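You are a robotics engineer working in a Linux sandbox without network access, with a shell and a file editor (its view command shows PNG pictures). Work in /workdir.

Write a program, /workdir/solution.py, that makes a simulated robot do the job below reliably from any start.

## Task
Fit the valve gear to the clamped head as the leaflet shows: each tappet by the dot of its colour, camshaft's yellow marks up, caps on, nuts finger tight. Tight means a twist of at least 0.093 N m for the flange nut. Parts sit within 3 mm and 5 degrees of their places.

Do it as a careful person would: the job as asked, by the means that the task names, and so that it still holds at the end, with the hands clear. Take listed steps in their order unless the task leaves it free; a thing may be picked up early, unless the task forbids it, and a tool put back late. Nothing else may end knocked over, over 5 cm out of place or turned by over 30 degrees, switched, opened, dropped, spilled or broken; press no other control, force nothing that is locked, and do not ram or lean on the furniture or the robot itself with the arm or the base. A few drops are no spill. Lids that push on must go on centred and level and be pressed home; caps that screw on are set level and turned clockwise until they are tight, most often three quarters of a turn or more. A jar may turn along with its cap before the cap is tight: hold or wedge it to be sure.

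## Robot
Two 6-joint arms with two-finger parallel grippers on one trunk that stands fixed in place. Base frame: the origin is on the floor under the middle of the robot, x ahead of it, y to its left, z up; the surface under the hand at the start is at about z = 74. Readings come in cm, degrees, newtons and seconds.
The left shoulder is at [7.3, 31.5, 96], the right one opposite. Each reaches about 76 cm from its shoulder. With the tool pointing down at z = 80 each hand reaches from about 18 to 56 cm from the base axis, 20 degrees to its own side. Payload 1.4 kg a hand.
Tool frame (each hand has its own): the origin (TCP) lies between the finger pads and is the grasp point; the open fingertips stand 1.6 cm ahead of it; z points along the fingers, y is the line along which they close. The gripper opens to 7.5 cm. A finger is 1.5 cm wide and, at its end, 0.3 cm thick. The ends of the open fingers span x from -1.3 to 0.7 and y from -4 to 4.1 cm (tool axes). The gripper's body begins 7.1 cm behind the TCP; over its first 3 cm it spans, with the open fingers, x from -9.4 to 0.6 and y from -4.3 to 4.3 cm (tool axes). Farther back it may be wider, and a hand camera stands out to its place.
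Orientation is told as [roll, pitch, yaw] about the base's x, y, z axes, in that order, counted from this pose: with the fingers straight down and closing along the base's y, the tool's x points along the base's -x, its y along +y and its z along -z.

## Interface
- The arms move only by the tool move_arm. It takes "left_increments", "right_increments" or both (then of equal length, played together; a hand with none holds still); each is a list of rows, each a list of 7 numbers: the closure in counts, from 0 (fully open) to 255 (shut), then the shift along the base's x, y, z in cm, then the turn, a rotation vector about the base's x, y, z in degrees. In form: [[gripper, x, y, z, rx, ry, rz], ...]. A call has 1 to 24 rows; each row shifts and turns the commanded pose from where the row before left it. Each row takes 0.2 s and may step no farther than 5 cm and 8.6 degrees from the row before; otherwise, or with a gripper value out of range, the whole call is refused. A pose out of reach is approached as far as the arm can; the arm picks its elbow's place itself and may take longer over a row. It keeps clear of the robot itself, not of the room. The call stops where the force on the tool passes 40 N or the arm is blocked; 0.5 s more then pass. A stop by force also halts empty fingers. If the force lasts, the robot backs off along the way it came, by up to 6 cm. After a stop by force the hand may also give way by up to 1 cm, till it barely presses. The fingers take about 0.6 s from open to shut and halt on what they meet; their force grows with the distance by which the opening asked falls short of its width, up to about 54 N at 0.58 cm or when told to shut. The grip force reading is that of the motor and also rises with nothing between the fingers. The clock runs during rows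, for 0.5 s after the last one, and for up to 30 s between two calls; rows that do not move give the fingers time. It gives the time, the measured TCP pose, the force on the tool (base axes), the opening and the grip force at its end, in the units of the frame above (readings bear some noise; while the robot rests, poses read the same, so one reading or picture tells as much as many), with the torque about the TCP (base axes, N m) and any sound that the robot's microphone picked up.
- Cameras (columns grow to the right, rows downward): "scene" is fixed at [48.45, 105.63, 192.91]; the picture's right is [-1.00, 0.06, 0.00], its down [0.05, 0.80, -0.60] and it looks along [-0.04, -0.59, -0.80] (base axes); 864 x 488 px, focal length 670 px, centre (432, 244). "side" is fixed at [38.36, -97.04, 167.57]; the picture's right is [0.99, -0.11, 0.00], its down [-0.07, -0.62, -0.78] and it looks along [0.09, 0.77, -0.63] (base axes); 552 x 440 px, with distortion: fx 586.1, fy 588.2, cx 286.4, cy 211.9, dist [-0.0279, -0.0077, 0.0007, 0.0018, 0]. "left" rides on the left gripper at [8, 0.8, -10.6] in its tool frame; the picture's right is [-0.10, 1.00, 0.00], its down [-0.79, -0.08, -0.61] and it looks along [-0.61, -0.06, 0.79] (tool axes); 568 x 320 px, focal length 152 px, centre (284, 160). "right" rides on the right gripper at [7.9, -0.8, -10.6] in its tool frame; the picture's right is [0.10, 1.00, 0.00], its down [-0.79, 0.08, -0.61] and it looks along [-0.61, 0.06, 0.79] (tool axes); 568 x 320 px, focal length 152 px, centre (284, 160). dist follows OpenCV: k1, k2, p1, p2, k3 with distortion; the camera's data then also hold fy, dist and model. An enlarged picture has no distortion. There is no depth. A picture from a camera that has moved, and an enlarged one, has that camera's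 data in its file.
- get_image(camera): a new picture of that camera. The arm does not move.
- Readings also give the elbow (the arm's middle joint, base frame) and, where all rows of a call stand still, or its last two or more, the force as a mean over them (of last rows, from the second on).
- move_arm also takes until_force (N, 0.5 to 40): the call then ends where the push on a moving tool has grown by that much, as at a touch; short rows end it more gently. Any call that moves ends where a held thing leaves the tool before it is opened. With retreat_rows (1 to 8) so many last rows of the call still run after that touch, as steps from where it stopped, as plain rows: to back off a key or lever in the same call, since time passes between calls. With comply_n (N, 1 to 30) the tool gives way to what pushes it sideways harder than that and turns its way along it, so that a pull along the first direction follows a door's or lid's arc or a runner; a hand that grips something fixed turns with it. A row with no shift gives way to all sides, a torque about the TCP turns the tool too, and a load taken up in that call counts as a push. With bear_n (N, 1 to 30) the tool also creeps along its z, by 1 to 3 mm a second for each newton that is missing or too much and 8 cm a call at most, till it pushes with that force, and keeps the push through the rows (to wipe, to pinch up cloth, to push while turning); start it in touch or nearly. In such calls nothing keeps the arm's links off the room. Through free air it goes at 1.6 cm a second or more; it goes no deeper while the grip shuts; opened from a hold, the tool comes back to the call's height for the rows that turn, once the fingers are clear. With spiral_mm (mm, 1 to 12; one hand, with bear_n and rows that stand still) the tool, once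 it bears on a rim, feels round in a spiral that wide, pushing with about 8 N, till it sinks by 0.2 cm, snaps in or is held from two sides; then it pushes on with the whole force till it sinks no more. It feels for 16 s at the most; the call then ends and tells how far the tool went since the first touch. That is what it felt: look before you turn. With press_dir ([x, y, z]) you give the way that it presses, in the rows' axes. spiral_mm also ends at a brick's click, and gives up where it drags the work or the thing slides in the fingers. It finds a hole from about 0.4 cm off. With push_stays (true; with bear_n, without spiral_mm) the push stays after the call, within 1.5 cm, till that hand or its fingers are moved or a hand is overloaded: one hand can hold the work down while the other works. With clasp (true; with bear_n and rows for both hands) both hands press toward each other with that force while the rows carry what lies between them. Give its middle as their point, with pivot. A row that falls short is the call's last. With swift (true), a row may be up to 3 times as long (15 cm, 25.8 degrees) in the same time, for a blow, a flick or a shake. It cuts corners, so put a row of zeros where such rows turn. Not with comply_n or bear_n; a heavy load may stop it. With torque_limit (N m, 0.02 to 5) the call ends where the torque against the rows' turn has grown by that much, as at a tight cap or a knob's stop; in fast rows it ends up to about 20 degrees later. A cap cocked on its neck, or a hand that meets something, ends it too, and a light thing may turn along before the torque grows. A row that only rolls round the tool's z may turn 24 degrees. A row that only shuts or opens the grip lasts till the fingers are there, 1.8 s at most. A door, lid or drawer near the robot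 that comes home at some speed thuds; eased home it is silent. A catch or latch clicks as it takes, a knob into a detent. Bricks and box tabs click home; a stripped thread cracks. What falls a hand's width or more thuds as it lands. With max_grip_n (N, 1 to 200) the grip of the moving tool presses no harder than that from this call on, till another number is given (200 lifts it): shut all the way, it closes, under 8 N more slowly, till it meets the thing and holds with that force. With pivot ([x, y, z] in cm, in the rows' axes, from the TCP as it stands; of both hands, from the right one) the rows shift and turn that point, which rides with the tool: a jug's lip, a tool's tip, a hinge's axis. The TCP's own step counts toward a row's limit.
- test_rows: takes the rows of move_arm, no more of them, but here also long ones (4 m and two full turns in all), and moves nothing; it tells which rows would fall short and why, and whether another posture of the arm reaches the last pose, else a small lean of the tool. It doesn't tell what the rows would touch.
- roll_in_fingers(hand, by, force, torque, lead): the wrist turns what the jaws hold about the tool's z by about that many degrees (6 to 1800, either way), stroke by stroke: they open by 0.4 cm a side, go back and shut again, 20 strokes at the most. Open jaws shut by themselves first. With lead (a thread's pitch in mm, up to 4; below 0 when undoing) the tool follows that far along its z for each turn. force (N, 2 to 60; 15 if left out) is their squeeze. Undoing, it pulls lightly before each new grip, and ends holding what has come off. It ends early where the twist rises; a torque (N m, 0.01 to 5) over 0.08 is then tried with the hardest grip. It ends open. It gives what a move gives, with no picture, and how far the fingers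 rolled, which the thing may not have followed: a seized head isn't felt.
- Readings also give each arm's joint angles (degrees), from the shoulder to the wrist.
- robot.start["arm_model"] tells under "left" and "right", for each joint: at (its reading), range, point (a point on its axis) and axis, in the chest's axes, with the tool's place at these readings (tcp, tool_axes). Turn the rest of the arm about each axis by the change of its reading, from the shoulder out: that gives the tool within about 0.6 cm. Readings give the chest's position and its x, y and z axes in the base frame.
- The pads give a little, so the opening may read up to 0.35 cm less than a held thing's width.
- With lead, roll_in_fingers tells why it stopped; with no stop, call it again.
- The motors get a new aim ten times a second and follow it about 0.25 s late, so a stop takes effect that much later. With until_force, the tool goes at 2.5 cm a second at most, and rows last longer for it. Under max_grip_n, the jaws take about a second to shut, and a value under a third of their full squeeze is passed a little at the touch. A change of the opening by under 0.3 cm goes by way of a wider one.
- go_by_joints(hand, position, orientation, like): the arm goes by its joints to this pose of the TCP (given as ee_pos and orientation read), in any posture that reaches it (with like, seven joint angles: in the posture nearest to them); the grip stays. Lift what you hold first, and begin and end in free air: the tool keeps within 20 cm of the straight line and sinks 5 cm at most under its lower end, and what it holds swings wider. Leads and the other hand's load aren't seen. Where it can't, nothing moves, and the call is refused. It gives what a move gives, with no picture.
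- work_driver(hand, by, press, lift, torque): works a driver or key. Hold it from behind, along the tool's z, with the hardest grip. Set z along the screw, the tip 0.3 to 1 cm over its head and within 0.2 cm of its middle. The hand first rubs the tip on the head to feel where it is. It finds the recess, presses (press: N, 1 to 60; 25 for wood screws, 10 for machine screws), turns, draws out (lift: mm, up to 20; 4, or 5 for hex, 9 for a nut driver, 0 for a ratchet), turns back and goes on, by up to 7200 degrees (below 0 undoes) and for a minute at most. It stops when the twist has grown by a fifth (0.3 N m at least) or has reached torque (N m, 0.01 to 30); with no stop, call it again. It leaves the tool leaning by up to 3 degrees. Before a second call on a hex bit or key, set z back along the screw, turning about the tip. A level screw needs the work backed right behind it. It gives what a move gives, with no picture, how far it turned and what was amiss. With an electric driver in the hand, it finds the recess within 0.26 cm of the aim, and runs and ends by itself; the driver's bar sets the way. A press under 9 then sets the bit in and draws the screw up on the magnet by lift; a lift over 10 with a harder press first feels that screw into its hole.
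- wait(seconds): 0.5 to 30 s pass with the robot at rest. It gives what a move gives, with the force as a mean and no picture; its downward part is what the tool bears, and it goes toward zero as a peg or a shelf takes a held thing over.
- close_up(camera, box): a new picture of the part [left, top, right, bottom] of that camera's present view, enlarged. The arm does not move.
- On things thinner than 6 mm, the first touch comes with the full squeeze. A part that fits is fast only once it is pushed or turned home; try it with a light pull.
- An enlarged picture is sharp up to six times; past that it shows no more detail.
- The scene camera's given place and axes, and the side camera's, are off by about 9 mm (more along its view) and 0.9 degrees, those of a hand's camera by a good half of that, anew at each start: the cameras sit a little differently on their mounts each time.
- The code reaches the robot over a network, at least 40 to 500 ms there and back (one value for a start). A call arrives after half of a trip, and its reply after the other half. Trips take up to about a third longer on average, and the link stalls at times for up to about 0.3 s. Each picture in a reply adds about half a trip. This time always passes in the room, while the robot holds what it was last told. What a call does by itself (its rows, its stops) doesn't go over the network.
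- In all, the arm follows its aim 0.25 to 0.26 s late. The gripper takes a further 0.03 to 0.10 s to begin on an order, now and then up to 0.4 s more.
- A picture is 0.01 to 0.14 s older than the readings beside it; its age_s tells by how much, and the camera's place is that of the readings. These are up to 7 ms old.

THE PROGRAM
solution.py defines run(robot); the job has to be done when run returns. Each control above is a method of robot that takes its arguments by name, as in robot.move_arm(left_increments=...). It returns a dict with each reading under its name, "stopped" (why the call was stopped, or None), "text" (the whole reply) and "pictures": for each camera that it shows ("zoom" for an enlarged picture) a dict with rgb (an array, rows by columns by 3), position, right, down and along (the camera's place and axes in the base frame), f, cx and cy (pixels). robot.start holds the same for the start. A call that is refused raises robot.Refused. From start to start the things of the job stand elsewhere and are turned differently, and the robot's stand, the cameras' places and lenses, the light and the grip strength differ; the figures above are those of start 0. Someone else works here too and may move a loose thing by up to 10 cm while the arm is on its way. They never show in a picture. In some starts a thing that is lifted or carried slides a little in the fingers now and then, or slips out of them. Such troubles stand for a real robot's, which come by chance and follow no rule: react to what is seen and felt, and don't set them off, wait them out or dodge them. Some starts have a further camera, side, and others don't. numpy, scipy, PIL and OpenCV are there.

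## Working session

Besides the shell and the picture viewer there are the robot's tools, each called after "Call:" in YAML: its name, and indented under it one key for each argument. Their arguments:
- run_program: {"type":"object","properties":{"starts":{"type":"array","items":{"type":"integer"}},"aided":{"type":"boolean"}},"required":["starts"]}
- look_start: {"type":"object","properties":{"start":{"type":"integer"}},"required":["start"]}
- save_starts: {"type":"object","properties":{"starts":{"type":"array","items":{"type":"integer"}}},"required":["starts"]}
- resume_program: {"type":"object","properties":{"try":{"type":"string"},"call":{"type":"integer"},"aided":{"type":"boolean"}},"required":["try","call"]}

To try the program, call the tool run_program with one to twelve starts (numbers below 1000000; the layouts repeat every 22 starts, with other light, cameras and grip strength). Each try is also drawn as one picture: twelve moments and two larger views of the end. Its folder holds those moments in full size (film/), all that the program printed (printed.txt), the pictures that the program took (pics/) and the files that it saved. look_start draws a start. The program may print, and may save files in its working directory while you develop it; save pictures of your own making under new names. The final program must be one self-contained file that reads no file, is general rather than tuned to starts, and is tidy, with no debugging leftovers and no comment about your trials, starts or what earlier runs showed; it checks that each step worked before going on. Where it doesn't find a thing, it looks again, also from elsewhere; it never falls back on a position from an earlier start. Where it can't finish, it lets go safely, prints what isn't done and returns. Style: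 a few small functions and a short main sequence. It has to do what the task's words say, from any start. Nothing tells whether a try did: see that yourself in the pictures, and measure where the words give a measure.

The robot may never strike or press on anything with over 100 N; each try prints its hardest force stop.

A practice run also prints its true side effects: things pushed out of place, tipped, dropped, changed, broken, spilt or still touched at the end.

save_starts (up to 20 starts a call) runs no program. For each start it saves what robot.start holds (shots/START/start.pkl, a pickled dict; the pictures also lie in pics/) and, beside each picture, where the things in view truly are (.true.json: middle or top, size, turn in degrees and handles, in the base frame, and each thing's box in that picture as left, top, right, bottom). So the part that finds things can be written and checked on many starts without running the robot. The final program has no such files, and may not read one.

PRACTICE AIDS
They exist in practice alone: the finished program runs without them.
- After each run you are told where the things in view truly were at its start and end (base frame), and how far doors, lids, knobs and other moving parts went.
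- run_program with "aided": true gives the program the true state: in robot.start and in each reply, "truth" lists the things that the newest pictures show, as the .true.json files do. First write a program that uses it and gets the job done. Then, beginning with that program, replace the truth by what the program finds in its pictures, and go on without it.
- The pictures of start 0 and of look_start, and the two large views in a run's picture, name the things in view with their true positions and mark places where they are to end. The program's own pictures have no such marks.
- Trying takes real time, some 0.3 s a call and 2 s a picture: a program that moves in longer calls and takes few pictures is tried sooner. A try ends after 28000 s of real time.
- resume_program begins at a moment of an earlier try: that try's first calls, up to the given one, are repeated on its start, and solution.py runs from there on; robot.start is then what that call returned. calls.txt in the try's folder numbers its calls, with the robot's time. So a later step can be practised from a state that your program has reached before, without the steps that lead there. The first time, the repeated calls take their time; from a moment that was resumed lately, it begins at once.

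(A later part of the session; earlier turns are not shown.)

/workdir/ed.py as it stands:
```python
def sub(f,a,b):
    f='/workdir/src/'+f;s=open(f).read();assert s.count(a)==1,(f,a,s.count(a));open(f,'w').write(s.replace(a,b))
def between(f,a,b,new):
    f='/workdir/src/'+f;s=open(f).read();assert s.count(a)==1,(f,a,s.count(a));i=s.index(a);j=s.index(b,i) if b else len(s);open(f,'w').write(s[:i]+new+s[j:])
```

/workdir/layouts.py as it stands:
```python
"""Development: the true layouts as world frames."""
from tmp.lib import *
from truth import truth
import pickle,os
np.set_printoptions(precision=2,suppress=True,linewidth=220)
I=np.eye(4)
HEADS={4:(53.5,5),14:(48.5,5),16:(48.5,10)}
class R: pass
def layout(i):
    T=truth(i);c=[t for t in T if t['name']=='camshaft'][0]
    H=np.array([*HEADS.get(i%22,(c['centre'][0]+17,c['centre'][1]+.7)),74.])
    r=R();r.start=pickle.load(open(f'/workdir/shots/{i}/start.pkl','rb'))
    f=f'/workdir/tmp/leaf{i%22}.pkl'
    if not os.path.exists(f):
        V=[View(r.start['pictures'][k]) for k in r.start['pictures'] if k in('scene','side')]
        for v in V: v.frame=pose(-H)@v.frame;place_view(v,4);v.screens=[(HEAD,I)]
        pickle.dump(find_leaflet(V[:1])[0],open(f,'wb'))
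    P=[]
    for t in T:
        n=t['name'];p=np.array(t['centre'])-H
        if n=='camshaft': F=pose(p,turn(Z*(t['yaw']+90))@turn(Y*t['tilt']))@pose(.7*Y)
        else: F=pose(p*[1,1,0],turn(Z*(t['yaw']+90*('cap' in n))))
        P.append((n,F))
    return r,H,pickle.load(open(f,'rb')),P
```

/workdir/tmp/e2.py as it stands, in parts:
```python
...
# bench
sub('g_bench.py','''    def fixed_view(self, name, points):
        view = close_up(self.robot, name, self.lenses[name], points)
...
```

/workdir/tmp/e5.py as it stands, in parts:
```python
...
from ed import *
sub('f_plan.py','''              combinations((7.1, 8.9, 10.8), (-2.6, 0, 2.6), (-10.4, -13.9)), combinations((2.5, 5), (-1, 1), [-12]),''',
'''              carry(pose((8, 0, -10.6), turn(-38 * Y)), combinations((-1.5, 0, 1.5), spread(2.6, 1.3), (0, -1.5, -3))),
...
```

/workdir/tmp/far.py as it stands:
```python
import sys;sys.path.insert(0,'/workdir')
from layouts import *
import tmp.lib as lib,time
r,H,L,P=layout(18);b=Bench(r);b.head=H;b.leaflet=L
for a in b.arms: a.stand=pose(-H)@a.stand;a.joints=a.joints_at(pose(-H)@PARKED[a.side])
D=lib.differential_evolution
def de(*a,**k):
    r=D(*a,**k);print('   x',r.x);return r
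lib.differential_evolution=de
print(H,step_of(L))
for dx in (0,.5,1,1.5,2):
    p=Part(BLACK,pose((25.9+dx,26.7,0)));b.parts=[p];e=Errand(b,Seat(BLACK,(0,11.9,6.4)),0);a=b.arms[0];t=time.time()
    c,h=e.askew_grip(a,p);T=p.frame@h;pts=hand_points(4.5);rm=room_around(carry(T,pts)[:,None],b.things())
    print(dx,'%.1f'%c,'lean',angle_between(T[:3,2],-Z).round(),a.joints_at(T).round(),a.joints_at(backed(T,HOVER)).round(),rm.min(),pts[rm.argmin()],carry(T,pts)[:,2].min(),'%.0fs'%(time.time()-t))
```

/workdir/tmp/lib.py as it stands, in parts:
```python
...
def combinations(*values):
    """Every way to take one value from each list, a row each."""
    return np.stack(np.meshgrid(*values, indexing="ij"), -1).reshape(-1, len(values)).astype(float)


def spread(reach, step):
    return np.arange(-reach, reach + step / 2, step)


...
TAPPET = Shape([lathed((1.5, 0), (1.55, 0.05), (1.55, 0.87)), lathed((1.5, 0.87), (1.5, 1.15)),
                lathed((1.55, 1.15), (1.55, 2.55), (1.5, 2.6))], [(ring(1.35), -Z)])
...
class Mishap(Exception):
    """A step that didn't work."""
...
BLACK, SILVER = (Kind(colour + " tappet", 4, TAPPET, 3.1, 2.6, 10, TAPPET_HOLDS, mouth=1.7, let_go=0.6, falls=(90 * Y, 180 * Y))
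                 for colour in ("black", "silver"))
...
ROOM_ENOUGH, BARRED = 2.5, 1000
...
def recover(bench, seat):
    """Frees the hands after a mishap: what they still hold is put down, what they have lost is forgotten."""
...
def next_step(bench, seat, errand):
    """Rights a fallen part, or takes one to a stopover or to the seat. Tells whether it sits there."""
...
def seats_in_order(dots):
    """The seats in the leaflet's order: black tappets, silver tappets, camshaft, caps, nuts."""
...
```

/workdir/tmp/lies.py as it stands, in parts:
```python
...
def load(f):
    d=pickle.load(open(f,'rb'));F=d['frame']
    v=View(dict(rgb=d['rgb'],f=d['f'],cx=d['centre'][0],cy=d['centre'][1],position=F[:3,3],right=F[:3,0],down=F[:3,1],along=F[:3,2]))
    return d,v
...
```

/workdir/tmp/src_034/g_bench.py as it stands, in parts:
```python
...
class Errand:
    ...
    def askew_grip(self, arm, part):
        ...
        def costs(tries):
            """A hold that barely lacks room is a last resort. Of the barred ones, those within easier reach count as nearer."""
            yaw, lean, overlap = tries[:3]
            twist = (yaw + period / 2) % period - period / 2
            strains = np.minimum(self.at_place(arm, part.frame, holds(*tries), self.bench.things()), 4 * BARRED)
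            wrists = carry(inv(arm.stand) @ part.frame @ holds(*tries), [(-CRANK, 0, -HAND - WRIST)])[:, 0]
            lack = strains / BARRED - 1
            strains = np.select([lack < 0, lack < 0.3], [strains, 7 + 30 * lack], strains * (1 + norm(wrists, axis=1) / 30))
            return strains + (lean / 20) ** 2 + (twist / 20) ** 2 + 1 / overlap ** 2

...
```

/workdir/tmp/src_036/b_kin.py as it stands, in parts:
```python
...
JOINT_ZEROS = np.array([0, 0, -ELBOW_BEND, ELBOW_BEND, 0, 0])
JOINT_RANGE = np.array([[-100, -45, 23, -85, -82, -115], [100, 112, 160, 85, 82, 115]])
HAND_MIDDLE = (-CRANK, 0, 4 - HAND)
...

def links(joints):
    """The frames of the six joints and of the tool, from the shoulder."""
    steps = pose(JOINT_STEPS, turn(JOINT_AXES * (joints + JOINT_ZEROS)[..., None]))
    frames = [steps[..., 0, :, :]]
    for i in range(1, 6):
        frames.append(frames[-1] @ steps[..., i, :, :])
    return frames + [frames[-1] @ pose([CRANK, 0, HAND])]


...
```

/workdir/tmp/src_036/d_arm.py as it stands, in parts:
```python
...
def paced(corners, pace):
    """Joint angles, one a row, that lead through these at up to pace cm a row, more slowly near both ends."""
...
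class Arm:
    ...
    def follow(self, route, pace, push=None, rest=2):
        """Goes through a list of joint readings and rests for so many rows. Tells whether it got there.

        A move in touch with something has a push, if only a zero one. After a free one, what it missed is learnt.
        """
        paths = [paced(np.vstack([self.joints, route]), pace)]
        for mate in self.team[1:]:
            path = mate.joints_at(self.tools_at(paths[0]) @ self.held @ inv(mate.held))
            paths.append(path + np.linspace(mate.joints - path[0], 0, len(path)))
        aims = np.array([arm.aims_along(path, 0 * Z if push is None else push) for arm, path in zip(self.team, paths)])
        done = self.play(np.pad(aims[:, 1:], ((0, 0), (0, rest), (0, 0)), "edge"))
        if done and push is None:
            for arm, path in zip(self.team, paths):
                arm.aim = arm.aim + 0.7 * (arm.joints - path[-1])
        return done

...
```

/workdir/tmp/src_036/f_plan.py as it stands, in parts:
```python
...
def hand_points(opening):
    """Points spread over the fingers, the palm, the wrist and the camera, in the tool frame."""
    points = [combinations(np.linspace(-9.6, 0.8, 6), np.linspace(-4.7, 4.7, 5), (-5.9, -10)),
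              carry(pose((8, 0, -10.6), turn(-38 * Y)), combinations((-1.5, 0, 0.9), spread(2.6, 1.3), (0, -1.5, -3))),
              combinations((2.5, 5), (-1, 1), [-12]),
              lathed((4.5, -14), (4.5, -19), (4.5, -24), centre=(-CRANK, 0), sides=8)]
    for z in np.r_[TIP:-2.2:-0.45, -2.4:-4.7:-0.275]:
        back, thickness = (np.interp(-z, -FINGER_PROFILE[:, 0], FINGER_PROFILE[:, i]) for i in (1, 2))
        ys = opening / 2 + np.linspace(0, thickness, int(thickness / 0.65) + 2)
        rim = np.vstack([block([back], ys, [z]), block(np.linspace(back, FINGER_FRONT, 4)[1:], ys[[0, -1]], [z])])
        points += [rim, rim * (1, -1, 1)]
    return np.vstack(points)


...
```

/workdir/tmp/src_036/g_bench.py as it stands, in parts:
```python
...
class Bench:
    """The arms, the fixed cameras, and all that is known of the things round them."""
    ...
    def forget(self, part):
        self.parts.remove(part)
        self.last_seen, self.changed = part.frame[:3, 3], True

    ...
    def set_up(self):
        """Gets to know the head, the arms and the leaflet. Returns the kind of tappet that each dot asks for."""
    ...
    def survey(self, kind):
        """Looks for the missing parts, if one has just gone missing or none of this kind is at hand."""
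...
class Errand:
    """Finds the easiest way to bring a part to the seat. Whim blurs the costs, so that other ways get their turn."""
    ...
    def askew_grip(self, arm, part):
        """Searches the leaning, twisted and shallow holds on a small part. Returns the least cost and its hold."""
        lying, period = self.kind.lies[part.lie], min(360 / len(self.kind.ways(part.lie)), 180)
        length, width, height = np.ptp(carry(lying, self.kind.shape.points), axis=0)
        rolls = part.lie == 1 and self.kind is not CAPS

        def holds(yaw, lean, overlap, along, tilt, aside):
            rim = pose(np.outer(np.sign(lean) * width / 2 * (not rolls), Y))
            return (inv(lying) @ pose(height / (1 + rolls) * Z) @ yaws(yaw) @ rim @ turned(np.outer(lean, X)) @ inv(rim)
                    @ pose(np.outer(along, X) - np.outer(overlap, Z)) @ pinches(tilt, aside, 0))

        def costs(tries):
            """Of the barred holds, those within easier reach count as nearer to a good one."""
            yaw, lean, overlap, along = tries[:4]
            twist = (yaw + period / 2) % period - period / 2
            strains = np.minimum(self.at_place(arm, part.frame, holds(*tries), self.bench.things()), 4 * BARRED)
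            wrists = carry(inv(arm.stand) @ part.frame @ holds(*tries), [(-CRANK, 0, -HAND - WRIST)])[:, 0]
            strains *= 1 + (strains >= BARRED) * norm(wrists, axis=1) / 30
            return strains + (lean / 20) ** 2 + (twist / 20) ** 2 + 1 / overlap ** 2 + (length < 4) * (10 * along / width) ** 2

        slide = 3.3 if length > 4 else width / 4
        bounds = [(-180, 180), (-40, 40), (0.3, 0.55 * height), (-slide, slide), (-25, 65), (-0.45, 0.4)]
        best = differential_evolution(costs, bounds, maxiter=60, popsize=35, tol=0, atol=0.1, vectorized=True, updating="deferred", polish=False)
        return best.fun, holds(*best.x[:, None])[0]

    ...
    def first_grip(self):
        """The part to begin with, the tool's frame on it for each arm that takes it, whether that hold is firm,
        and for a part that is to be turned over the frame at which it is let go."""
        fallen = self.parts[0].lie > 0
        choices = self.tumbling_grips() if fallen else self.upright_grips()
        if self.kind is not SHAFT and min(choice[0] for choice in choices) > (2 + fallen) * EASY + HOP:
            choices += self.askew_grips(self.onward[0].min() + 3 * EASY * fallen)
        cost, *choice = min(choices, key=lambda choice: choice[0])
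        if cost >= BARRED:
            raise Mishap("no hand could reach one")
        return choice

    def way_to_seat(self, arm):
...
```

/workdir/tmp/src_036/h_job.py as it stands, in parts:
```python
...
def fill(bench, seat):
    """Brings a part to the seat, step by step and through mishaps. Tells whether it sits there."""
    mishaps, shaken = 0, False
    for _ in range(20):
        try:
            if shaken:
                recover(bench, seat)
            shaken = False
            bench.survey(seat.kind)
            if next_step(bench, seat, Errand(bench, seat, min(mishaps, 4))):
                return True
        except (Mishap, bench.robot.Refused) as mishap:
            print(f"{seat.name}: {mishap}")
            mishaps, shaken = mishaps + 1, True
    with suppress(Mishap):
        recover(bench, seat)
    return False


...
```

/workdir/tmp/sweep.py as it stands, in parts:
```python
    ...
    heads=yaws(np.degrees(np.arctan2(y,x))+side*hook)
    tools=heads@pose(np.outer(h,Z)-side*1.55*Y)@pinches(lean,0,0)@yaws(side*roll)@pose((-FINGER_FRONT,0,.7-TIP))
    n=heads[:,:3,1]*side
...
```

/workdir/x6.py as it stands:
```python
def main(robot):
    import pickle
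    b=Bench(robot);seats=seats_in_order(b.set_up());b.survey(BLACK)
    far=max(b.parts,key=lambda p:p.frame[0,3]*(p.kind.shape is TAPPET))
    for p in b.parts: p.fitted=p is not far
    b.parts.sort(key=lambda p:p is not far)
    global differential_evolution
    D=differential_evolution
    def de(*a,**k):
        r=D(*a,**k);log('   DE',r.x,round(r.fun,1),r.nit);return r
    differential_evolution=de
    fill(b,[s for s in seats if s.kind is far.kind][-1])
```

```bash
cd /workdir; sed -i 's/    tools=heads@pose/    tools=p.frame@heads@pose/' tmp/sweep.py; python3 tmp/sweep.py | grep -v axis
```

```text
1.5 -1 0.0 3.9 3.8 55.0 100.0 2.2 [-12.  83.  41.   1.  -5. -96.] gain -0.3
1.5 -1 2.5 4.1 3.8 55.0 100.0 2.2 [-12.  85.  37.   4.  -8. -94.] gain -0.0
1.5 -1 5.0 4.1 4.1 55.0 110.0 2.2 [ -11.   85.   37.    3.  -10. -103.] gain 0.3
1.5 -1 7.5 4.6 4.0 55.0 110.0 2.2 [ -11.   88.   31.    7.  -13. -101.] gain 0.6
1.5 -1 10.0 6.4 5.8 61.0 100.0 2.2 [-10.  89.  33.  -2. -17. -90.] gain 0.9
1.5 -1 12.5 10.7 32.4 69.0 60.0 2.2 [-10.  90.  32.  -9. -20. -52.] gain 1.2
-1 0 [-13.  81.  54. -28.  -5. -48.] 73.0 50.0 2.2 -5.86 | free: [-13.  81.  53. -25.  -6. -58.] 71.0 60.0 2.2 0.87 11.101838101968582 1336.032334546982
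-1 5 [-12.  83.  50. -25. -11. -46.] 73.0 50.0 2.2 -5.86 | free: [-11.  85.  49. -27. -12. -66.] 73.0 70.0 2.2 1.47 12.775175052794927 1480.8309345562027
-1 10 [-11.  86.  43. -21. -17. -45.] 73.0 50.0 2.2 -5.86 | free: [-10.  88.  42. -22. -18. -64.] 73.0 70.0 2.2 1.47 12.985146559537473 1512.876701949159
-1 15 [ -9.  91.  33. -15. -23. -42.] 73.0 50.0 2.2 -5.86 | free: [ -8.  94.  29. -14. -24. -62.] 73.0 70.0 2.2 1.47 1329.844734530147 13.414957903166965
-1 20 [-10.  92.  14.  22. -23. -32.] 55.0 50.0 1.4 2.5 | free: [-10.  92.  14.  22. -23. -32.] 55.0 50.0 1.4 2.5 1923.0002091309789 1923.0002091309789
1.5 1 0.0 3.9 3.8 55.0 100.0 2.2 [-25.  83.  41.   1.   5.  96.] gain -0.3
1.5 1 2.5 4.1 3.7 55.0 100.0 2.2 [-26.  85.  37.   4.   8.  94.] gain -0.0
1.5 1 5.0 4.1 4.1 55.0 110.0 2.2 [-26.  85.  37.   3.  10. 103.] gain 0.3
1.5 1 7.5 4.6 4.0 55.0 110.0 2.2 [-27.  88.  31.   7.  13. 101.] gain 0.6
1.5 1 10.0 7.0 5.5 61.0 100.0 2.2 [-28.  89.  33.  -2.  17.  90.] gain 0.9
1.5 1 12.5 12.8 9.5 69.0 60.0 2.2 [-28.  90.  32.  -9.  20.  52.] gain 1.2
1 0 [-24.  81.  54. -28.   5.  48.] 73.0 50.0 2.2 -5.86 | free: [-25.  81.  53. -25.   6.  58.] 71.0 60.0 2.2 0.87 11.101838101968582 11.081204847042422
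1 5 [-26.  83.  50. -25.  11.  46.] 73.0 50.0 2.2 -5.86 | free: [-27.  86.  49. -25.  12.  86.] 71.0 90.0 2.2 0.62 1349.2082812597225 10.973068158384443
1 10 [-27.  86.  43. -21.  17.  45.] 73.0 50.0 2.2 -5.86 | free: [-27.  87.  40. -17.  18.  54.] 71.0 60.0 2.2 0.19 1624.8805016291424 11.083143987556253
1 15 [-28.  91.  33. -15.  23.  42.] 73.0 50.0 2.2 -5.86 | free: [-27.  93.  14.  21.  19.  36.] 55.0 50.0 1.4 2.5 1923.0006928905923 1923.0
1 20 [-28.  92.  14.  22.  23.  32.] 55.0 50.0 1.4 2.39 | free: [-28.  92.  14.  22.  23.  32.] 55.0 50.0 1.4 2.39 1923.000512264188 1923.0002957558665
2.5 -1 0.0 4.2 4.4 55.0 110.0 2.2 [ -13.   86.   35.    4.   -5. -106.] gain -0.3
2.5 -1 2.5 4.6 4.3 55.0 110.0 2.2 [ -12.   89.   30.    7.   -8. -105.] gain -0.0
2.5 -1 5.0 5.5 5.0 57.0 110.0 2.2 [ -11.   90.   29.    5.  -10. -103.] gain 0.3
2.5 -1 7.5 7.5 6.5 63.0 100.0 2.2 [-10.  92.  30.  -4. -14. -93.] gain 0.6
2.5 -1 10.0 12.3 11.7 71.0 90.0 2.2 [ -9.  95.  30. -14. -18. -83.] gain 0.9
2.5 1 0.0 4.2 4.4 55.0 110.0 2.2 [-25.  86.  35.   4.   5. 106.] gain -0.3
2.5 1 2.5 4.6 4.3 55.0 110.0 2.2 [-26.  89.  30.   7.   8. 105.] gain -0.0
2.5 1 5.0 5.5 5.0 57.0 110.0 2.2 [-26.  90.  29.   5.  10. 103.] gain 0.3
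2.5 1 7.5 10.2 8.3 67.0 70.0 2.2 [-27.  91.  29.  -6.  14.  64.] gain 0.6
3.5 -1 0.0 6.3 5.8 61.0 100.0 2.2 [-13.  90.  31.  -2.  -6. -97.] gain -0.3
3.5 -1 2.5 7.4 6.6 63.0 100.0 2.2 [-12.  92.  29.  -4.  -8. -96.] gain -0.0
3.5 -1 5.0 10.9 9.8 69.0 90.0 2.2 [-11.  95.  28. -11. -12. -85.] gain 0.3
3.5 1 0.0 6.3 5.8 61.0 100.0 2.2 [-25.  90.  31.  -2.   6.  97.] gain -0.3
3.5 1 2.5 7.5 6.6 63.0 100.0 2.2 [-26.  92.  29.  -4.   8.  96.] gain -0.0
3.5 1 5.0 26.7 11.3 71.0 60.0 2.2 [-26.  93.  27. -11.  11.  56.] gain 0.3
```

```bash
cd /workdir; cat > tmp/e1.py <<'E'
from ed import *
sub('g_bench.py',"return strains + (lean / 20) ** 2 + (twist / 20) ** 2 + 1 / overlap ** 2 + (length < 4) * (10 * along / width) ** 2",
 "return strains + (lean / 10) ** 2 + (twist / 20) ** 2 + 1 / overlap ** 2")
sub('g_bench.py',"yaw, lean, overlap, along = tries[:4]","yaw, lean, overlap = tries[:3]")
sub('g_bench.py',"slide = 3.3 if length > 4 else width / 4","slide = 3.3 if length > 4 else 0.05")
sub('g_bench.py',"maxiter=60, popsize=35","maxiter=90, popsize=35")
sub('f_plan.py',"combinations((-1.5, 0, 0.9), spread(2.6, 1.3), (0, -1.5, -3))","combinations((-1.5, -0.5, 0.5), spread(2.6, 1.3), (0, -1.5, -3))")
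sub('b_kin.py',"[-100, -45, 23,","[-100, -45, 22,")
sub('d_arm.py',"        paths = [paced(np.vstack([self.joints, route]), pace)]\n","        paths = [paced(np.vstack([self.joints, unstretched(np.array(route))]), pace)]\n")
sub('b_kin.py',"def links(joints):",'''def unstretched(joints):
    """The joints with a nearly straight elbow, which is hard to steer, bent to the end of its range."""
    return joints + np.maximum(JOINT_RANGE[0, 2] - joints[..., 2:3], 0) * (0, -0.49, 1, -0.51, 0, 0)


def links(joints):''')
E
PYTHONPATH=. python3 tmp/e1.py && sed -i 's/for _ in range(20)/for _ in range(20)/' src/h_job.py && python3 mk.py x6.py && python3 -c "import dev;dev.load()" && python3 tmp/far.py
```

```text
[ 48.5 -20.   74. ] [ 22.49   0.66   0.     0.    -0.   -17.06]
   x [-19.65   0.4    1.42  -0.05  56.4   -0.4 ]
0 5.4 lean 56.0 [-19.  86.  29.   9.  -1.   1.] [-19.  77.  40.   7.  -1.   1.] 0.6917181402631769 [-0.3  -2.25  1.6 ] 0.17423255058425013 2s
   x [-19.9    0.08   1.14  -0.04  57.29  -0.44]
0.5 6.2 lean 57.0 [-18.  88.  25.  10.  -1.   1.] [-18.  78.  38.   7.  -1.   1.] 0.684271716222816 [ 10.24  -2.6  -12.66] 0.171067929055704 3s
   x [-19.18  -0.02   1.01  -0.05  60.     0.36]
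1 7.5 lean 60.0 [-18.  89.  23.   8.  -1.   0.] [-18.  78.  38.   4.  -1.   0.] 0.6575065787534218 [ 10.24   2.6  -12.66] 0.16437664468835544 4s
   x [-42.58  25.34   0.37  -0.05  57.07   0.4 ]
1.5 22.5 lean 61.0 [-18.  91.  22.   7.  -8.  34.] [-19.  76.  44.  -0.  -7.  33.] 0.109127879274034 [ 10.24  -2.6  -12.66] 0.0272819698185085 6s
   x [-18.97  -0.06   0.31  -0.05  63.19   0.39]
2 4422.5 lean 63.0 [-18.  91.  20.   6.  -1.   0.] [-18.  79.  37.   1.  -1.   0.] -0.2810814413209002 [ 10.24   2.6  -12.66] -0.07027036033022505 5s
```

```bash
cd /workdir; cat > tmp/e1.py <<'E'
from ed import *
between('g_bench.py',"        bounds = [(-180, 180), (-40, 40)","        return best.fun",'''        searches = [differential_evolution(costs, [(-180, 180), (-lean, lean), (0.3, 0.55 * height), (-slide, slide), (-25, 65), (-0.45, 0.4)],
                                           maxiter=70, popsize=35, tol=0, atol=0.1, vectorized=True, updating="deferred", polish=False)
                    for lean in (1, 40)]
        best = min(searches, key=lambda search: search.fun)
''')
E
PYTHONPATH=. python3 tmp/e1.py && python3 mk.py x6.py && python3 -c "import dev;dev.load()" && python3 tmp/far.py
```

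```text
[ 48.5 -20.   74. ] [ 22.49   0.66   0.     0.    -0.   -17.06]
   x [-19.32  -0.66   1.43  -0.05  56.3   -0.4 ]
   x [-19.05  -0.18   1.42  -0.05  56.4   -0.41]
0 5.3 lean 56.0 [-19.  86.  29.   8.  -0.   0.] [-19.  77.  40.   7.  -0.   0.] 0.694935549175689 [-1.19  2.25  1.15] 0.17968233405691691 5s
   x [-18.21  -0.02   1.18  -0.05  57.26  -0.38]
   x [-18.91  -0.06   1.16  -0.05  57.25  -0.44]
0.5 6.2 lean 57.0 [-19.  88.  25.  10.  -0.   0.] [-19.  78.  38.   7.  -0.   0.] 0.6924608554100935 [ 10.24   2.6  -12.66] 0.17311521385252338 5s
   x [-17.97   0.05   0.98  -0.05  59.95   0.31]
   x [-18.87  -0.01   0.97  -0.05  59.93   0.3 ]
1 7.5 lean 60.0 [-18.  89.  23.   8.  -0.   0.] [-18.  78.  38.   4.  -0.   0.] 0.676051738897689 [ 10.24   2.6  -12.66] 0.16901293472442225 6s
   x [-18.76   0.01   0.61  -0.05  61.62   0.39]
   x [-18.59   0.     0.63  -0.05  61.64   0.4 ]
1.5 10.2 lean 62.0 [-18.  90.  22.   6.  -0.   0.] [-18.  78.  38.   2.  -0.   0.] 0.32712493729618863 [ 10.24  -2.6  -12.66] 0.08178123432404716 8s
   x [-18.04  -0.07   0.3   -0.05  63.15   0.4 ]
   x [-19.1   -0.13   0.3   -0.03  63.29   0.4 ]
2 4265.5 lean 63.0 [-18.  91.  20.   6.   0.  -0.] [-18.  79.  37.   1.   0.  -0.] -0.1934711171195147 [ 10.24   2.6  -12.66] -0.048367779279878675 8s
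```

```bash
cd /workdir; cat > tmp/e1.py <<'E'
from ed import *
sub('g_bench.py','''        if cost >= BARRED:
            raise Mishap("no hand could reach one")''','''        if cost >= BARRED:
            for part in self.parts:
                self.bench.forget(part)
            raise Mishap("no hand could reach one")''')
E
PYTHONPATH=. python3 tmp/e1.py; cat > x6.py <<'E'
def main(robot):
    b=Bench(robot);seats=seats_in_order(b.set_up());b.survey(BLACK)
    far=max(b.parts,key=lambda p:p.frame[0,3]*(p.kind.shape is TAPPET))
    for p in b.parts: p.fitted=p is not far
    b.parts.sort(key=lambda p:p is not far)
    global differential_evolution
    D=differential_evolution
    def de(*a,**k):
        r=D(*a,**k)
        if r.fun<1000: log('   DE',r.x,round(r.fun,1),r.nit)
        return r
    differential_evolution=de
    seat=[s for s in seats if s.kind is far.kind][-1]
    for k in range(3):
        try:
            if k: recover(b,seat)
            b.survey(seat.kind);next_step(b,seat,Errand(b,seat,k));return
        except Mishap as m: log('##',m)
E
python3 mk.py x6.py
```

```text
(no output)
```

Call:
run_program:
  starts: [18,40,62,84,106,128]

```text
start 18: the program ran to its end; ended at 227 s after 140 calls; force stops 0; side effects: none; picture: runs/040_start18/film.png
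truly, at the start (base frame, cm): camshaft middle [31.5, -20.7, 77.9], turned -90.0 degrees; silver tappet middle [37.4, -2.1, 75.3], turned 124.0 degrees; black tappet middle [26.5, 10.8, 75.3], turned 84.0 degrees; black tappet middle [48.5, 5.6, 75.3], turned -10.0 degrees; silver tappet middle [32.4, 7.3, 75.3], turned -64.0 degrees; silver tappet middle [56.3, 17.7, 75.3], turned 61.0 degrees; black tappet middle [42.6, 10.7, 75.3], turned 32.0 degrees; black tappet middle [74.4, 6.7, 75.3], turned 109.0 degrees; silver tappet middle [57.5, 6.3, 75.3], turned 125.0 degrees; camshaft cap middle [60.5, -49.5, 75.0], turned -22.0 degrees; camshaft cap middle [49.1, -56.5, 75.0], turned -33.0 degrees; camshaft cap middle [49.8, -67.1, 75.0], turned -156.0 degrees; flange nut middle [47.5, -46.0, 74.7], turned 155.0 degrees; flange nut middle [40.2, -43.4, 74.7], turned -53.0 degrees; flange nut middle [42.6, -50.3, 74.7], turned -75.0 degrees; flange nut middle [37.6, -56.4, 74.7], turned 107.0 degrees
truly, at the end (base frame, cm): camshaft middle [31.5, -20.7, 77.9], turned -90.0 degrees; silver tappet middle [37.4, -2.1, 75.3], turned 124.0 degrees; black tappet middle [26.5, 10.8, 75.3], turned 84.0 degrees; black tappet middle [48.5, 5.6, 75.3], turned -10.0 degrees; silver tappet middle [32.4, 7.3, 75.3], turned -64.0 degrees; silver tappet middle [56.3, 17.7, 75.3], turned 61.0 degrees; black tappet middle [42.6, 10.7, 75.3], turned 32.0 degrees; black tappet middle [44.0, -13.4, 83.3], turned 99.0 degrees; silver tappet middle [57.5, 6.3, 75.3], turned 125.0 degrees; camshaft cap middle [60.5, -49.5, 75.0], turned -22.0 degrees; camshaft cap middle [49.1, -56.5, 75.0], turned -33.0 degrees; camshaft cap middle [49.8, -67.1, 75.0], turned -156.0 degrees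; flange nut middle [47.5, -46.0, 74.7], turned 155.0 degrees; flange nut middle [40.2, -43.4, 74.7], turned -53.0 degrees; flange nut middle [42.6, -50.3, 74.7], turned -75.0 degrees; flange nut middle [37.6, -56.4, 74.7], turned 107.0 degrees

start 40: the program ran to its end; ended at 226 s after 123 calls; force stops 0; side effects: none; picture: runs/040_start40/film.png
truly, at the start (base frame, cm): camshaft middle [31.5, -20.7, 77.9], turned -90.0 degrees; silver tappet middle [37.4, -2.1, 75.3], turned 124.0 degrees; black tappet middle [26.5, 10.7, 75.3], turned 84.0 degrees; black tappet middle [48.5, 5.6, 75.3], turned -10.0 degrees; silver tappet middle [32.4, 7.3, 75.3], turned -64.0 degrees; silver tappet middle [56.3, 17.7, 75.3], turned 61.0 degrees; black tappet middle [42.6, 10.7, 75.3], turned 31.0 degrees; black tappet middle [74.4, 6.7, 75.3], turned 109.0 degrees; silver tappet middle [57.5, 6.3, 75.3], turned 125.0 degrees; camshaft cap middle [60.4, -49.6, 75.0], turned -22.0 degrees; camshaft cap middle [49.1, -56.5, 75.0], turned -33.0 degrees; camshaft cap middle [49.8, -67.1, 75.0], turned -156.0 degrees; flange nut middle [47.5, -46.0, 74.7], turned 155.0 degrees; flange nut middle [40.2, -43.5, 74.7], turned -53.0 degrees; flange nut middle [42.6, -50.3, 74.7], turned -75.0 degrees; flange nut middle [37.6, -56.4, 74.7], turned 107.0 degrees
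truly, at the end (base frame, cm): camshaft middle [31.5, -20.7, 77.9], turned -90.0 degrees; silver tappet middle [37.4, -2.1, 75.3], turned 124.0 degrees; black tappet middle [26.5, 10.7, 75.3], turned 84.0 degrees; black tappet middle [48.5, 5.6, 75.3], turned -10.0 degrees; silver tappet middle [32.4, 7.3, 75.3], turned -64.0 degrees; silver tappet middle [56.3, 17.7, 75.3], turned 61.0 degrees; black tappet middle [42.6, 10.7, 75.3], turned 31.0 degrees; black tappet middle [44.2, -25.6, 83.3], turned 78.0 degrees; silver tappet middle [57.5, 6.3, 75.3], turned 125.0 degrees; camshaft cap middle [60.4, -49.6, 75.0], turned -22.0 degrees; camshaft cap middle [49.1, -56.5, 75.0], turned -33.0 degrees; camshaft cap middle [49.8, -67.1, 75.0], turned -156.0 degrees; flange nut middle [47.5, -46.0, 74.7], turned 155.0 degrees; flange nut middle [40.2, -43.5, 74.7], turned -53.0 degrees; flange nut middle [42.6, -50.3, 74.7], turned -75.0 degrees; flange nut middle [37.6, -56.4, 74.7], turned 107.0 degrees

start 62: the program ran to its end; ended at 260 s after 125 calls; force stops 0; side effects: none; picture: runs/040_start62/film.png
truly, at the start (base frame, cm): camshaft middle [31.5, -20.7, 77.9], turned -90.0 degrees; silver tappet middle [37.4, -2.1, 75.3], turned 124.0 degrees; black tappet middle [26.5, 10.8, 75.3], turned 84.0 degrees; black tappet middle [48.5, 5.6, 75.3], turned -10.0 degrees; silver tappet middle [32.4, 7.3, 75.3], turned -64.0 degrees; silver tappet middle [56.3, 17.7, 75.3], turned 61.0 degrees; black tappet middle [42.6, 10.7, 75.3], turned 32.0 degrees; black tappet middle [74.4, 6.7, 75.3], turned 109.0 degrees; silver tappet middle [57.5, 6.3, 75.3], turned 125.0 degrees; camshaft cap middle [60.5, -49.5, 75.0], turned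 -22.0 degrees; camshaft cap middle [49.1, -56.5, 75.0], turned -33.0 degrees; camshaft cap middle [49.8, -67.1, 75.0], turned -156.0 degrees; flange nut middle [47.5, -46.0, 74.7], turned 155.0 degrees; flange nut middle [40.2, -43.4, 74.7], turned -53.0 degrees; flange nut middle [42.6, -50.3, 74.7], turned -75.0 degrees; flange nut middle [37.6, -56.4, 74.7], turned 107.0 degrees
truly, at the end (base frame, cm): camshaft middle [31.5, -20.7, 77.9], turned -90.0 degrees; silver tappet middle [37.4, -2.1, 75.3], turned 124.0 degrees; black tappet middle [26.5, 10.8, 75.3], turned 84.0 degrees; black tappet middle [48.5, 5.6, 75.3], turned -10.0 degrees; silver tappet middle [32.4, 7.3, 75.3], turned -64.0 degrees; silver tappet middle [56.3, 17.7, 75.3], turned 61.0 degrees; black tappet middle [42.6, 10.7, 75.3], turned 32.0 degrees; black tappet middle [44.3, -26.0, 83.3], turned 99.0 degrees; silver tappet middle [57.5, 6.3, 75.3], turned 125.0 degrees; camshaft cap middle [60.5, -49.5, 75.0], turned -22.0 degrees; camshaft cap middle [49.1, -56.5, 75.0], turned -33.0 degrees; camshaft cap middle [49.8, -67.1, 75.0], turned -156.0 degrees; flange nut middle [47.5, -46.0, 74.7], turned 155.0 degrees; flange nut middle [40.2, -43.4, 74.7], turned -53.0 degrees; flange nut middle [42.6, -50.3, 74.7], turned -75.0 degrees; flange nut middle [37.6, -56.4, 74.7], turned 107.0 degrees

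start 84: the program ran to its end; ended at 271 s after 141 calls; force stops 0; side effects: none; picture: runs/040_start84/film.png
truly, at the start (base frame, cm): camshaft middle [31.5, -20.7, 77.9], turned -90.0 degrees; silver tappet middle [37.4, -2.1, 75.3], turned 124.0 degrees; black tappet middle [26.5, 10.7, 75.3], turned 84.0 degrees; black tappet middle [48.5, 5.6, 75.3], turned -10.0 degrees; silver tappet middle [32.4, 7.3, 75.3], turned -64.0 degrees; silver tappet middle [56.3, 17.7, 75.3], turned 61.0 degrees; black tappet middle [42.6, 10.7, 75.3], turned 31.0 degrees; black tappet middle [74.4, 6.7, 75.3], turned 109.0 degrees; silver tappet middle [57.5, 6.3, 75.3], turned 125.0 degrees; camshaft cap middle [60.4, -49.6, 75.0], turned -22.0 degrees; camshaft cap middle [49.1, -56.5, 75.0], turned -33.0 degrees; camshaft cap middle [49.8, -67.1, 75.0], turned -156.0 degrees; flange nut middle [47.5, -46.0, 74.7], turned 155.0 degrees; flange nut middle [40.2, -43.5, 74.7], turned -53.0 degrees; flange nut middle [42.6, -50.3, 74.7], turned -75.0 degrees; flange nut middle [37.6, -56.4, 74.7], turned 107.0 degrees
truly, at the end (base frame, cm): camshaft middle [31.5, -20.7, 77.9], turned -90.0 degrees; silver tappet middle [37.4, -2.1, 75.3], turned 124.0 degrees; black tappet middle [26.5, 10.7, 75.3], turned 84.0 degrees; black tappet middle [48.5, 5.6, 75.3], turned -10.0 degrees; silver tappet middle [32.4, 7.3, 75.3], turned -64.0 degrees; silver tappet middle [56.3, 17.7, 75.3], turned 61.0 degrees; black tappet middle [42.6, 10.7, 75.3], turned 31.0 degrees; black tappet middle [44.2, -13.8, 83.3], turned 99.0 degrees; silver tappet middle [57.5, 6.3, 75.3], turned 125.0 degrees; camshaft cap middle [60.4, -49.6, 75.0], turned -22.0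 degrees; camshaft cap middle [49.1, -56.5, 75.0], turned -33.0 degrees; camshaft cap middle [49.8, -67.1, 75.0], turned -156.0 degrees; flange nut middle [47.5, -46.0, 74.7], turned 155.0 degrees; flange nut middle [40.2, -43.5, 74.7], turned -53.0 degrees; flange nut middle [42.6, -50.3, 74.7], turned -75.0 degrees; flange nut middle [37.6, -56.4, 74.7], turned 107.0 degrees

start 106: the program ran to its end; ended at 249 s after 104 calls; force stops 0; side effects: none; picture: runs/040_start106/film.png
truly, at the start (base frame, cm): camshaft middle [31.5, -20.7, 77.9], turned -90.0 degrees; silver tappet middle [37.4, -2.1, 75.3], turned 124.0 degrees; black tappet middle [26.5, 10.8, 75.3], turned 84.0 degrees; black tappet middle [48.5, 5.6, 75.3], turned -10.0 degrees; silver tappet middle [32.4, 7.3, 75.3], turned -64.0 degrees; silver tappet middle [56.3, 17.7, 75.3], turned 61.0 degrees; black tappet middle [42.6, 10.7, 75.3], turned 32.0 degrees; black tappet middle [74.4, 6.7, 75.3], turned 109.0 degrees; silver tappet middle [57.5, 6.3, 75.3], turned 125.0 degrees; camshaft cap middle [60.5, -49.5, 75.0], turned -22.0 degrees; camshaft cap middle [49.1, -56.5, 75.0], turned -33.0 degrees; camshaft cap middle [49.8, -67.1, 75.0], turned -156.0 degrees; flange nut middle [47.5, -46.0, 74.7], turned 155.0 degrees; flange nut middle [40.2, -43.4, 74.7], turned -53.0 degrees; flange nut middle [42.6, -50.3, 74.7], turned -75.0 degrees; flange nut middle [37.6, -56.4, 74.7], turned 107.0 degrees
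truly, at the end (base frame, cm): camshaft middle [31.5, -20.7, 77.9], turned -90.0 degrees; silver tappet middle [37.4, -2.1, 75.3], turned 124.0 degrees; black tappet middle [26.5, 10.8, 75.3], turned 84.0 degrees; black tappet middle [48.5, 5.6, 75.3], turned -10.0 degrees; silver tappet middle [32.4, 7.3, 75.3], turned -64.0 degrees; silver tappet middle [56.3, 17.7, 75.3], turned 61.0 degrees; black tappet middle [42.6, 10.7, 75.3], turned 32.0 degrees; black tappet middle [74.4, 6.7, 75.3], turned 109.0 degrees; silver tappet middle [57.5, 6.3, 75.3], turned 125.0 degrees; camshaft cap middle [60.5, -49.5, 75.0], turned -22.0 degrees; camshaft cap middle [49.1, -56.5, 75.0], turned -33.0 degrees; camshaft cap middle [49.8, -67.1, 75.0], turned -156.0 degrees; flange nut middle [47.5, -46.0, 74.7], turned 155.0 degrees; flange nut middle [40.2, -43.4, 74.7], turned -53.0 degrees; flange nut middle [42.6, -50.3, 74.7], turned -75.0 degrees; flange nut middle [37.6, -56.4, 74.7], turned 107.0 degrees

start 128: the program ran to its end; ended at 204 s after 165 calls; force stops 0; side effects: none; picture: runs/040_start128/film.png
truly, at the start (base frame, cm): camshaft middle [31.5, -20.7, 77.9], turned -90.0 degrees; silver tappet middle [37.4, -2.1, 75.3], turned 124.0 degrees; black tappet middle [26.5, 10.8, 75.3], turned 84.0 degrees; black tappet middle [48.5, 5.6, 75.3], turned -10.0 degrees; silver tappet middle [32.4, 7.3, 75.3], turned -64.0 degrees; silver tappet middle [56.3, 17.7, 75.3], turned 61.0 degrees; black tappet middle [42.6, 10.7, 75.3], turned 32.0 degrees; black tappet middle [74.4, 6.7, 75.3], turned 109.0 degrees; silver tappet middle [57.5, 6.3, 75.3], turned 125.0 degrees; camshaft cap middle [60.5, -49.5, 75.0], turned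 -22.0 degrees; camshaft cap middle [49.1, -56.5, 75.0], turned -33.0 degrees; camshaft cap middle [49.8, -67.1, 75.0], turned -156.0 degrees; flange nut middle [47.5, -46.0, 74.7], turned 155.0 degrees; flange nut middle [40.2, -43.4, 74.7], turned -53.0 degrees; flange nut middle [42.6, -50.3, 74.7], turned -75.0 degrees; flange nut middle [37.6, -56.4, 74.7], turned 107.0 degrees
truly, at the end (base frame, cm): camshaft middle [31.5, -20.7, 77.9], turned -90.0 degrees; silver tappet middle [37.4, -2.1, 75.3], turned 124.0 degrees; black tappet middle [26.5, 10.8, 75.3], turned 84.0 degrees; black tappet middle [48.5, 5.6, 75.3], turned -10.0 degrees; silver tappet middle [32.4, 7.3, 75.3], turned -64.0 degrees; silver tappet middle [56.3, 17.7, 75.3], turned 61.0 degrees; black tappet middle [42.6, 10.7, 75.3], turned 32.0 degrees; black tappet middle [79.2, 10.5, 75.3], turned 110.0 degrees; silver tappet middle [57.5, 6.3, 75.3], turned 125.0 degrees; camshaft cap middle [60.5, -49.5, 75.0], turned -22.0 degrees; camshaft cap middle [49.1, -56.5, 75.0], turned -33.0 degrees; camshaft cap middle [49.8, -67.1, 75.0], turned -156.0 degrees; flange nut middle [47.5, -46.0, 74.7], turned 155.0 degrees; flange nut middle [40.2, -43.4, 74.7], turned -53.0 degrees; flange nut middle [42.6, -50.3, 74.7], turned -75.0 degrees; flange nut middle [37.6, -56.4, 74.7], turned 107.0 degrees
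```

```bash
cd /workdir; for s in 18 40 62 84 106 128; do echo == $s; grep -v "identify\|survey\|set up" runs/040_start$s/log.txt | cut -c1-150 | head -24; done
```

```text
== 18
114 137s    DE [171.51  -0.     0.98  -0.05  59.9    0.37] 7.4 54
114 137s    DE [172.06  -0.03   1.    -0.04  59.92   0.4 ] 7.4 66
114 137s  PICK left black tappet lie 0 [ 25.91  26.78  -0.05   0.     0.   170.  ] loose lean 60 [-18.  89.  24.  10.  -2.  -4.]
117 168s   measure True [-0.51 -0.16  0.06  0.    0.   -0.  ] 0.75 lie 0 rival 0.76
117 168s   picked RAISED [4.44]
117 168s ## it stood differently from how it had seemed
118 171s    DE [171.88  -0.     0.68  -0.05  61.4    0.4 ] 9.5 67
118 171s    DE [173.19  -0.1    0.58  -0.05  61.36   0.35] 10.1 70
118 171s  PICK left black tappet lie 0 [ 26.44  26.85   0.01   0.     0.   170.  ] loose lean 61 [-18.  90.  22.   9.  -2.  -4.]
121 194s   measure True [-0.02 -0.06  0.02  0.    0.   -0.  ] 0.76 lie 0 rival 0.78
123 197s   measure True [-0.05  0.04  0.02  0.    0.    0.  ] 0.80 lie 0 rival 0.00
126 201s   glide  3 [-0.08 -0.08  0.04]
128 204s   picked  [2.95]
128 204s  PUT [ -4.1   6.    8.1   0.    0.  160. ]
135 220s   glide  5 [-0.01  0.04 -0.05]
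137 223s   let go at [ -4.06   6.15   7.94   0.12  -0.21 160.09] 2.97 [0.03, 0.03, 0.02]
140 227s   put 
140 227s end real 401 cpu 99
== 40
93 125s    DE [171.75  -0.02   0.98  -0.05  60.06   0.4 ] 7.7 62
93 125s    DE [169.9   -0.08   0.9   -0.03  60.16   0.4 ] 7.9 70
93 125s  PICK left black tappet lie 0 [ 25.91  26.73  -0.05   0.     0.   170.  ] loose lean 60 [-18.  90.  22.  10.  -2.  -4.]
96 159s   measure True [-0.47 -0.15 -0.01  0.    0.   -0.  ] 0.71 lie 0 rival 0.72
96 159s   picked RAISED [4.51]
96 159s ## it stood differently from how it had seemed
97 162s    DE [172.64   0.18   0.49  -0.02  61.81   0.38] 11.8 70
97 162s  PICK left black tappet lie 0 [ 26.4   26.79  -0.06   0.     0.   170.  ] loose lean 62 [-18.  90.  23.   8.  -1.  -4.]
100 184s   measure True [ 0.01  0.26  0.04  0.    0.   -0.  ] 0.72 lie 0 rival 0.73
102 187s   measure True [-0.1  -0.    0.05  0.    0.   -0.  ] 0.75 lie 0 rival 0.00
108 196s   glide  6 [-0.05 -0.05  0.05]
110 200s   picked  [2.97]
110 200s  PUT [ -4.1  -6.    8.1   0.    0.  140. ]
118 218s   glide  6 [-0.07  0.06  0.08]
120 221s   let go at [ -4.11  -5.88   8.15   0.23  -0.26 140.06] 2.97 [-0.02, -0.01, -0.03]
123 226s   put 
123 226s end real 374 cpu 82
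== 62
84 86s    DE [171.08  -0.06   0.97  -0.05  59.78   0.32] 7.6 43
84 86s    DE [171.36   0.05   0.98  -0.05  59.79   0.33] 7.6 70
84 86s  PICK left black tappet lie 0 [ 25.95  26.79  -0.06   0.     0.   170.  ] loose lean 60 [-18.  90.  22.  10.  -2.  -4.]
88 165s   measure True [-0.5   0.32  0.04  0.    0.   -0.  ] 0.67 lie 0 rival 0.68
88 165s   picked RAISED [4.5]
88 165s ## it stood differently from how it had seemed
89 168s    DE [170.92  -0.03   0.56  -0.05  61.78   0.4 ] 10.8 70
89 168s    DE [171.72   0.19   0.55  -0.04  61.76   0.36] 11.2 70
89 168s  PICK left black tappet lie 0 [ 26.39  26.39  -0.01   0.     0.   170.  ] loose lean 62 [-18.  90.  22.   8.  -2.  -4.]
92 197s   measure True [-0.04 -0.14 -0.02  0.    0.   -0.  ] 0.68 lie 0 rival 0.68
94 200s   measure True [-0.01 -0.18  0.08  0.    0.   -0.  ] 0.79 lie 0 rival 0.00
110 227s   glide  16 [0.07 0.09 0.09]
112 232s   picked  [2.94]
112 232s  PUT [ -4.1  -6.    8.1   0.    0.  160. ]
120 251s   glide  6 [-0.01  0.05 -0.12]
122 254s   let go at [ -4.06  -6.06   8.19  -0.34   0.14 159.91] 2.96 [-0.05, -0.02, -0.01]
125 260s   put 
125 260s end real 389 cpu 89
== 84
91 72s    DE [171.95  -0.07   0.99  -0.05  59.48   0.33] 7.4 46
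91 72s    DE [171.52   0.01   1.01  -0.04  59.51   0.35] 7.4 70
91 72s  PICK left black tappet lie 0 [ 25.97  27.    -0.14   0.     0.   170.  ] loose lean 59 [-18.  90.  23.  10.  -2.  -4.]
95 150s   measure True [-0.44  0.52  0.08  0.    0.   -0.  ] 0.74 lie 0 rival 0.74
95 150s   picked RAISED [4.51]
95 150s ## it stood differently from how it had seemed
96 153s    DE [172.     0.06   0.67  -0.05  61.24   0.39] 9.7 70
96 153s    DE [149.96  23.84   0.38  -0.05  57.11   0.4 ] 20.7 70
96 153s  PICK left black tappet lie 0 [ 26.31  26.42  -0.06   0.     0.   170.  ] loose lean 61 [-18.  90.  22.   9.  -1.  -4.]
99 180s   measure True [-0.02 -0.01  0.01  0.    0.    0.  ] 0.74 lie 0 rival 0.74
101 183s   measure True [-0.12  0.03  0.07  0.    0.    0.  ] 0.81 lie 0 rival 0.00
110 196s   glide RAISED 9 [ 0.54 -0.26  1.67] [-2.   0.1  2.2] [-18.11  93.05  13.77  12.21  -1.2   -4.26]
110 196s   picked RAISED [4.51]
110 196s ## something was in the hand's way
111 198s    DE [171.95   0.01   0.59  -0.05  61.75   0.39] 10.5 70
111 198s    DE [147.6   25.53   0.36  -0.05  57.06   0.4 ] 23.1 70
111 198s  PICK left black tappet lie 0 [ 26.45  26.38   0.01   0.     0.   170.  ] loose lean 62 [-18.  90.  22.   8.  -1.  -4.]
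114 225s   measure True [ 0.06 -0.32 -0.04  0.    0.   -0.  ] 0.75 lie 0 rival 0.75
116 228s   measure True [-0.11  0.    0.04  0.    0.   -0.  ] 0.74 lie 0 rival 0.00
127 244s   glide  11 [-0.    0.07 -0.01]
129 248s   picked  [2.96]
129 248s  PUT [ -4.1   6.    8.1   0.    0.  160. ]
136 263s   glide  5 [0.06 0.11 0.08]
138 266s   let go at [ -4.01   6.     8.15  -0.1    0.24 159.96] 2.96 [0.0, -0.08, 0.03]
== 106
90 89s    DE [171.91  -0.02   0.95  -0.05  60.07   0.39] 7.7 67
90 89s  PICK left black tappet lie 0 [ 25.94  26.83  -0.07   0.     0.   170.  ] loose lean 60 [-18.  90.  23.  10.  -2.  -4.]
94 182s   measure True [-0.41  0.27 -0.    0.    0.   -0.  ] 0.76 lie 0 rival 0.76
94 182s   picked RAISED [4.48]
94 182s ## it stood differently from how it had seemed
95 186s ## no hand could reach one
100 214s    DE [171.38  -0.     0.95  -0.05  60.03   0.39] 7.7 70
100 214s  PICK left black tappet lie 0 [ 25.94  26.82  -0.07   0.     0.   170.  ] loose lean 60 [-18.  90.  22.  10.  -2.  -4.]
104 248s   measure True [-0.43  0.3   0.01  0.    0.   -0.  ] 0.74 lie 0 rival 0.75
104 248s   picked RAISED [4.48]
104 248s ## it stood differently from how it had seemed
104 248s end real 402 cpu 114
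== 128
115 127s    DE [171.55  -0.     0.94  -0.05  59.91   0.4 ] 7.8 66
115 127s    DE [172.62   0.07   0.89  -0.03  60.07   0.39] 7.9 70
115 127s  PICK left black tappet lie 0 [ 25.96  27.01  -0.14   0.     0.   170.  ] loose lean 60 [-18.  90.  22.  10.  -2.  -4.]
118 162s   measure RAISED [ 0.  0.  0.  0.  0. -0.] 0.08 lie 0 rival 0.00
118 162s   picked RAISED [4.47]
118 162s ## it wasn't where it had been seen
143 171s ## no hand could reach one
165 171s ## no hand could reach one
165 171s end real 434 cpu 125
```

```bash
cd /workdir; cat > tmp/e1.py <<'E'
from ed import *
sub('g_bench.py',"return strains + (lean / 10) ** 2 + (twist / 20) ** 2 + 1 / overlap ** 2",
 "return strains + (lean / 10) ** 2 + (twist / 20) ** 2 + 1 / overlap ** 2 + (length < 4) * (30 * along / width) ** 2")
sub('g_bench.py',"yaw, lean, overlap = tries[:3]","yaw, lean, overlap, along = tries[:4]")
sub('g_bench.py',"slide = 3.3 if length > 4 else 0.05","slide = 3.3 if length > 4 else width / 8")
E
PYTHONPATH=. python3 tmp/e1.py;  python3 -c "import dev;dev.load()"; sed -i 's/for dx in (0,.5,1,1.5,2)/for dx in (1,1.5,1.8,2,2.3)/' tmp/far.py; python3 tmp/far.py; for s in 66 69 70 71 72 73 76 78 81 86 87; do echo -n "$s: "; awk '/SEAT nut/{n=1} n && /let go at/ && $0 ~ / 1[23]\.[0-9]+ / {print}' runs/036_start$s/log.txt | sed 's/.*\] \([0-9.]*\) \[\(.*\)\]/\2/' | awk -F, '{printf "%.2f ", sqrt($1*$1+$2*$2+$3*$3)}'; echo; done; ls runs/036_start66/film
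```

```text
[ 48.5 -20.   74. ] [ 22.49   0.66   0.     0.    -0.   -17.06]
   x [-19.17  -0.04   0.95  -0.02  60.24   0.39]
   x [-19.35   0.02   0.97  -0.02  60.23   0.4 ]
1 7.7 lean 60.0 [-18.  89.  23.   7.  -1.   0.] [-18.  78.  38.   4.  -1.   1.] 0.6678193951992366 [ 10.24  -2.6  -12.66] 0.16695484879980915 6s
   x [-18.43  -0.     0.63  -0.05  61.63   0.4 ]
   x [-18.61  -0.06   0.64  -0.06  61.59   0.4 ]
1.5 10.4 lean 62.0 [-18.  90.  22.   6.   0.  -0.] [-18.  78.  38.   2.   0.  -0.] 0.32269255373787864 [ 10.24   2.6  -12.66] 0.08067313843446966 7s
   x [-18.4   -0.     0.45  -0.14  62.33   0.4 ]
   x [-18.49  -0.14   0.44  -0.14  62.35   0.4 ]
1.8 15.2 lean 62.0 [-18.  90.  22.   6.  -0.   0.] [-18.  78.  38.   2.  -0.   0.] 0.20870302998439527 [ 10.24   2.6  -12.66] 0.05217575749609882 8s
   x [-18.05  -0.     0.36  -0.24  62.66   0.4 ]
   x [-17.71   0.03   0.36  -0.25  62.65   0.4 ]
2 21.8 lean 63.0 [-18.  90.  22.   5.   0.  -0.] [-18.  78.  38.   1.   0.  -0.] 0.17608430004314357 [ 10.24   2.6  -12.66] 0.04402107501078589 7s
   x [-17.3    0.01   0.3   -0.38  62.97   0.39]
   x [-19.99  -0.     0.3   -0.37  62.93   0.38]
2.3 3676.7 lean 63.0 [-18.  91.  20.   6.   1.  -1.] [-18.  79.  37.   1.   1.  -1.] -0.013658982439622491 [ 10.24  -2.6  -12.66] -0.003414745609905623 8s
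66: 0.42 0.46 0.40 0.49 0.47 
69: 0.51 0.50 0.44 0.32 
70: 0.51 0.48 0.50 0.50 0.54 
71: 0.53 0.60 0.52 0.52 0.60 0.53 
72: 0.60 0.63 0.63 0.64 0.57 0.71 
73: 0.42 0.53 0.44 0.50 0.51 0.53 
76: 0.72 0.53 0.53 0.57 0.47 0.57 
78: 0.52 0.48 0.53 0.51 0.50 0.49 
81: 0.39 0.44 0.48 0.47 0.41 0.45 
86: 0.59 0.50 0.42 0.49 0.43 
87: 0.42 0.44 0.39 0.37 0.38 0.46 
00_0s.png
01_83s.png
02_149s.png
03_303s.png
04_579s.png
05_880s.png
06_1090s.png
07_1496s.png
08_2043s.png
09_2648s.png
10_2935s.png
11_3274s.png
```

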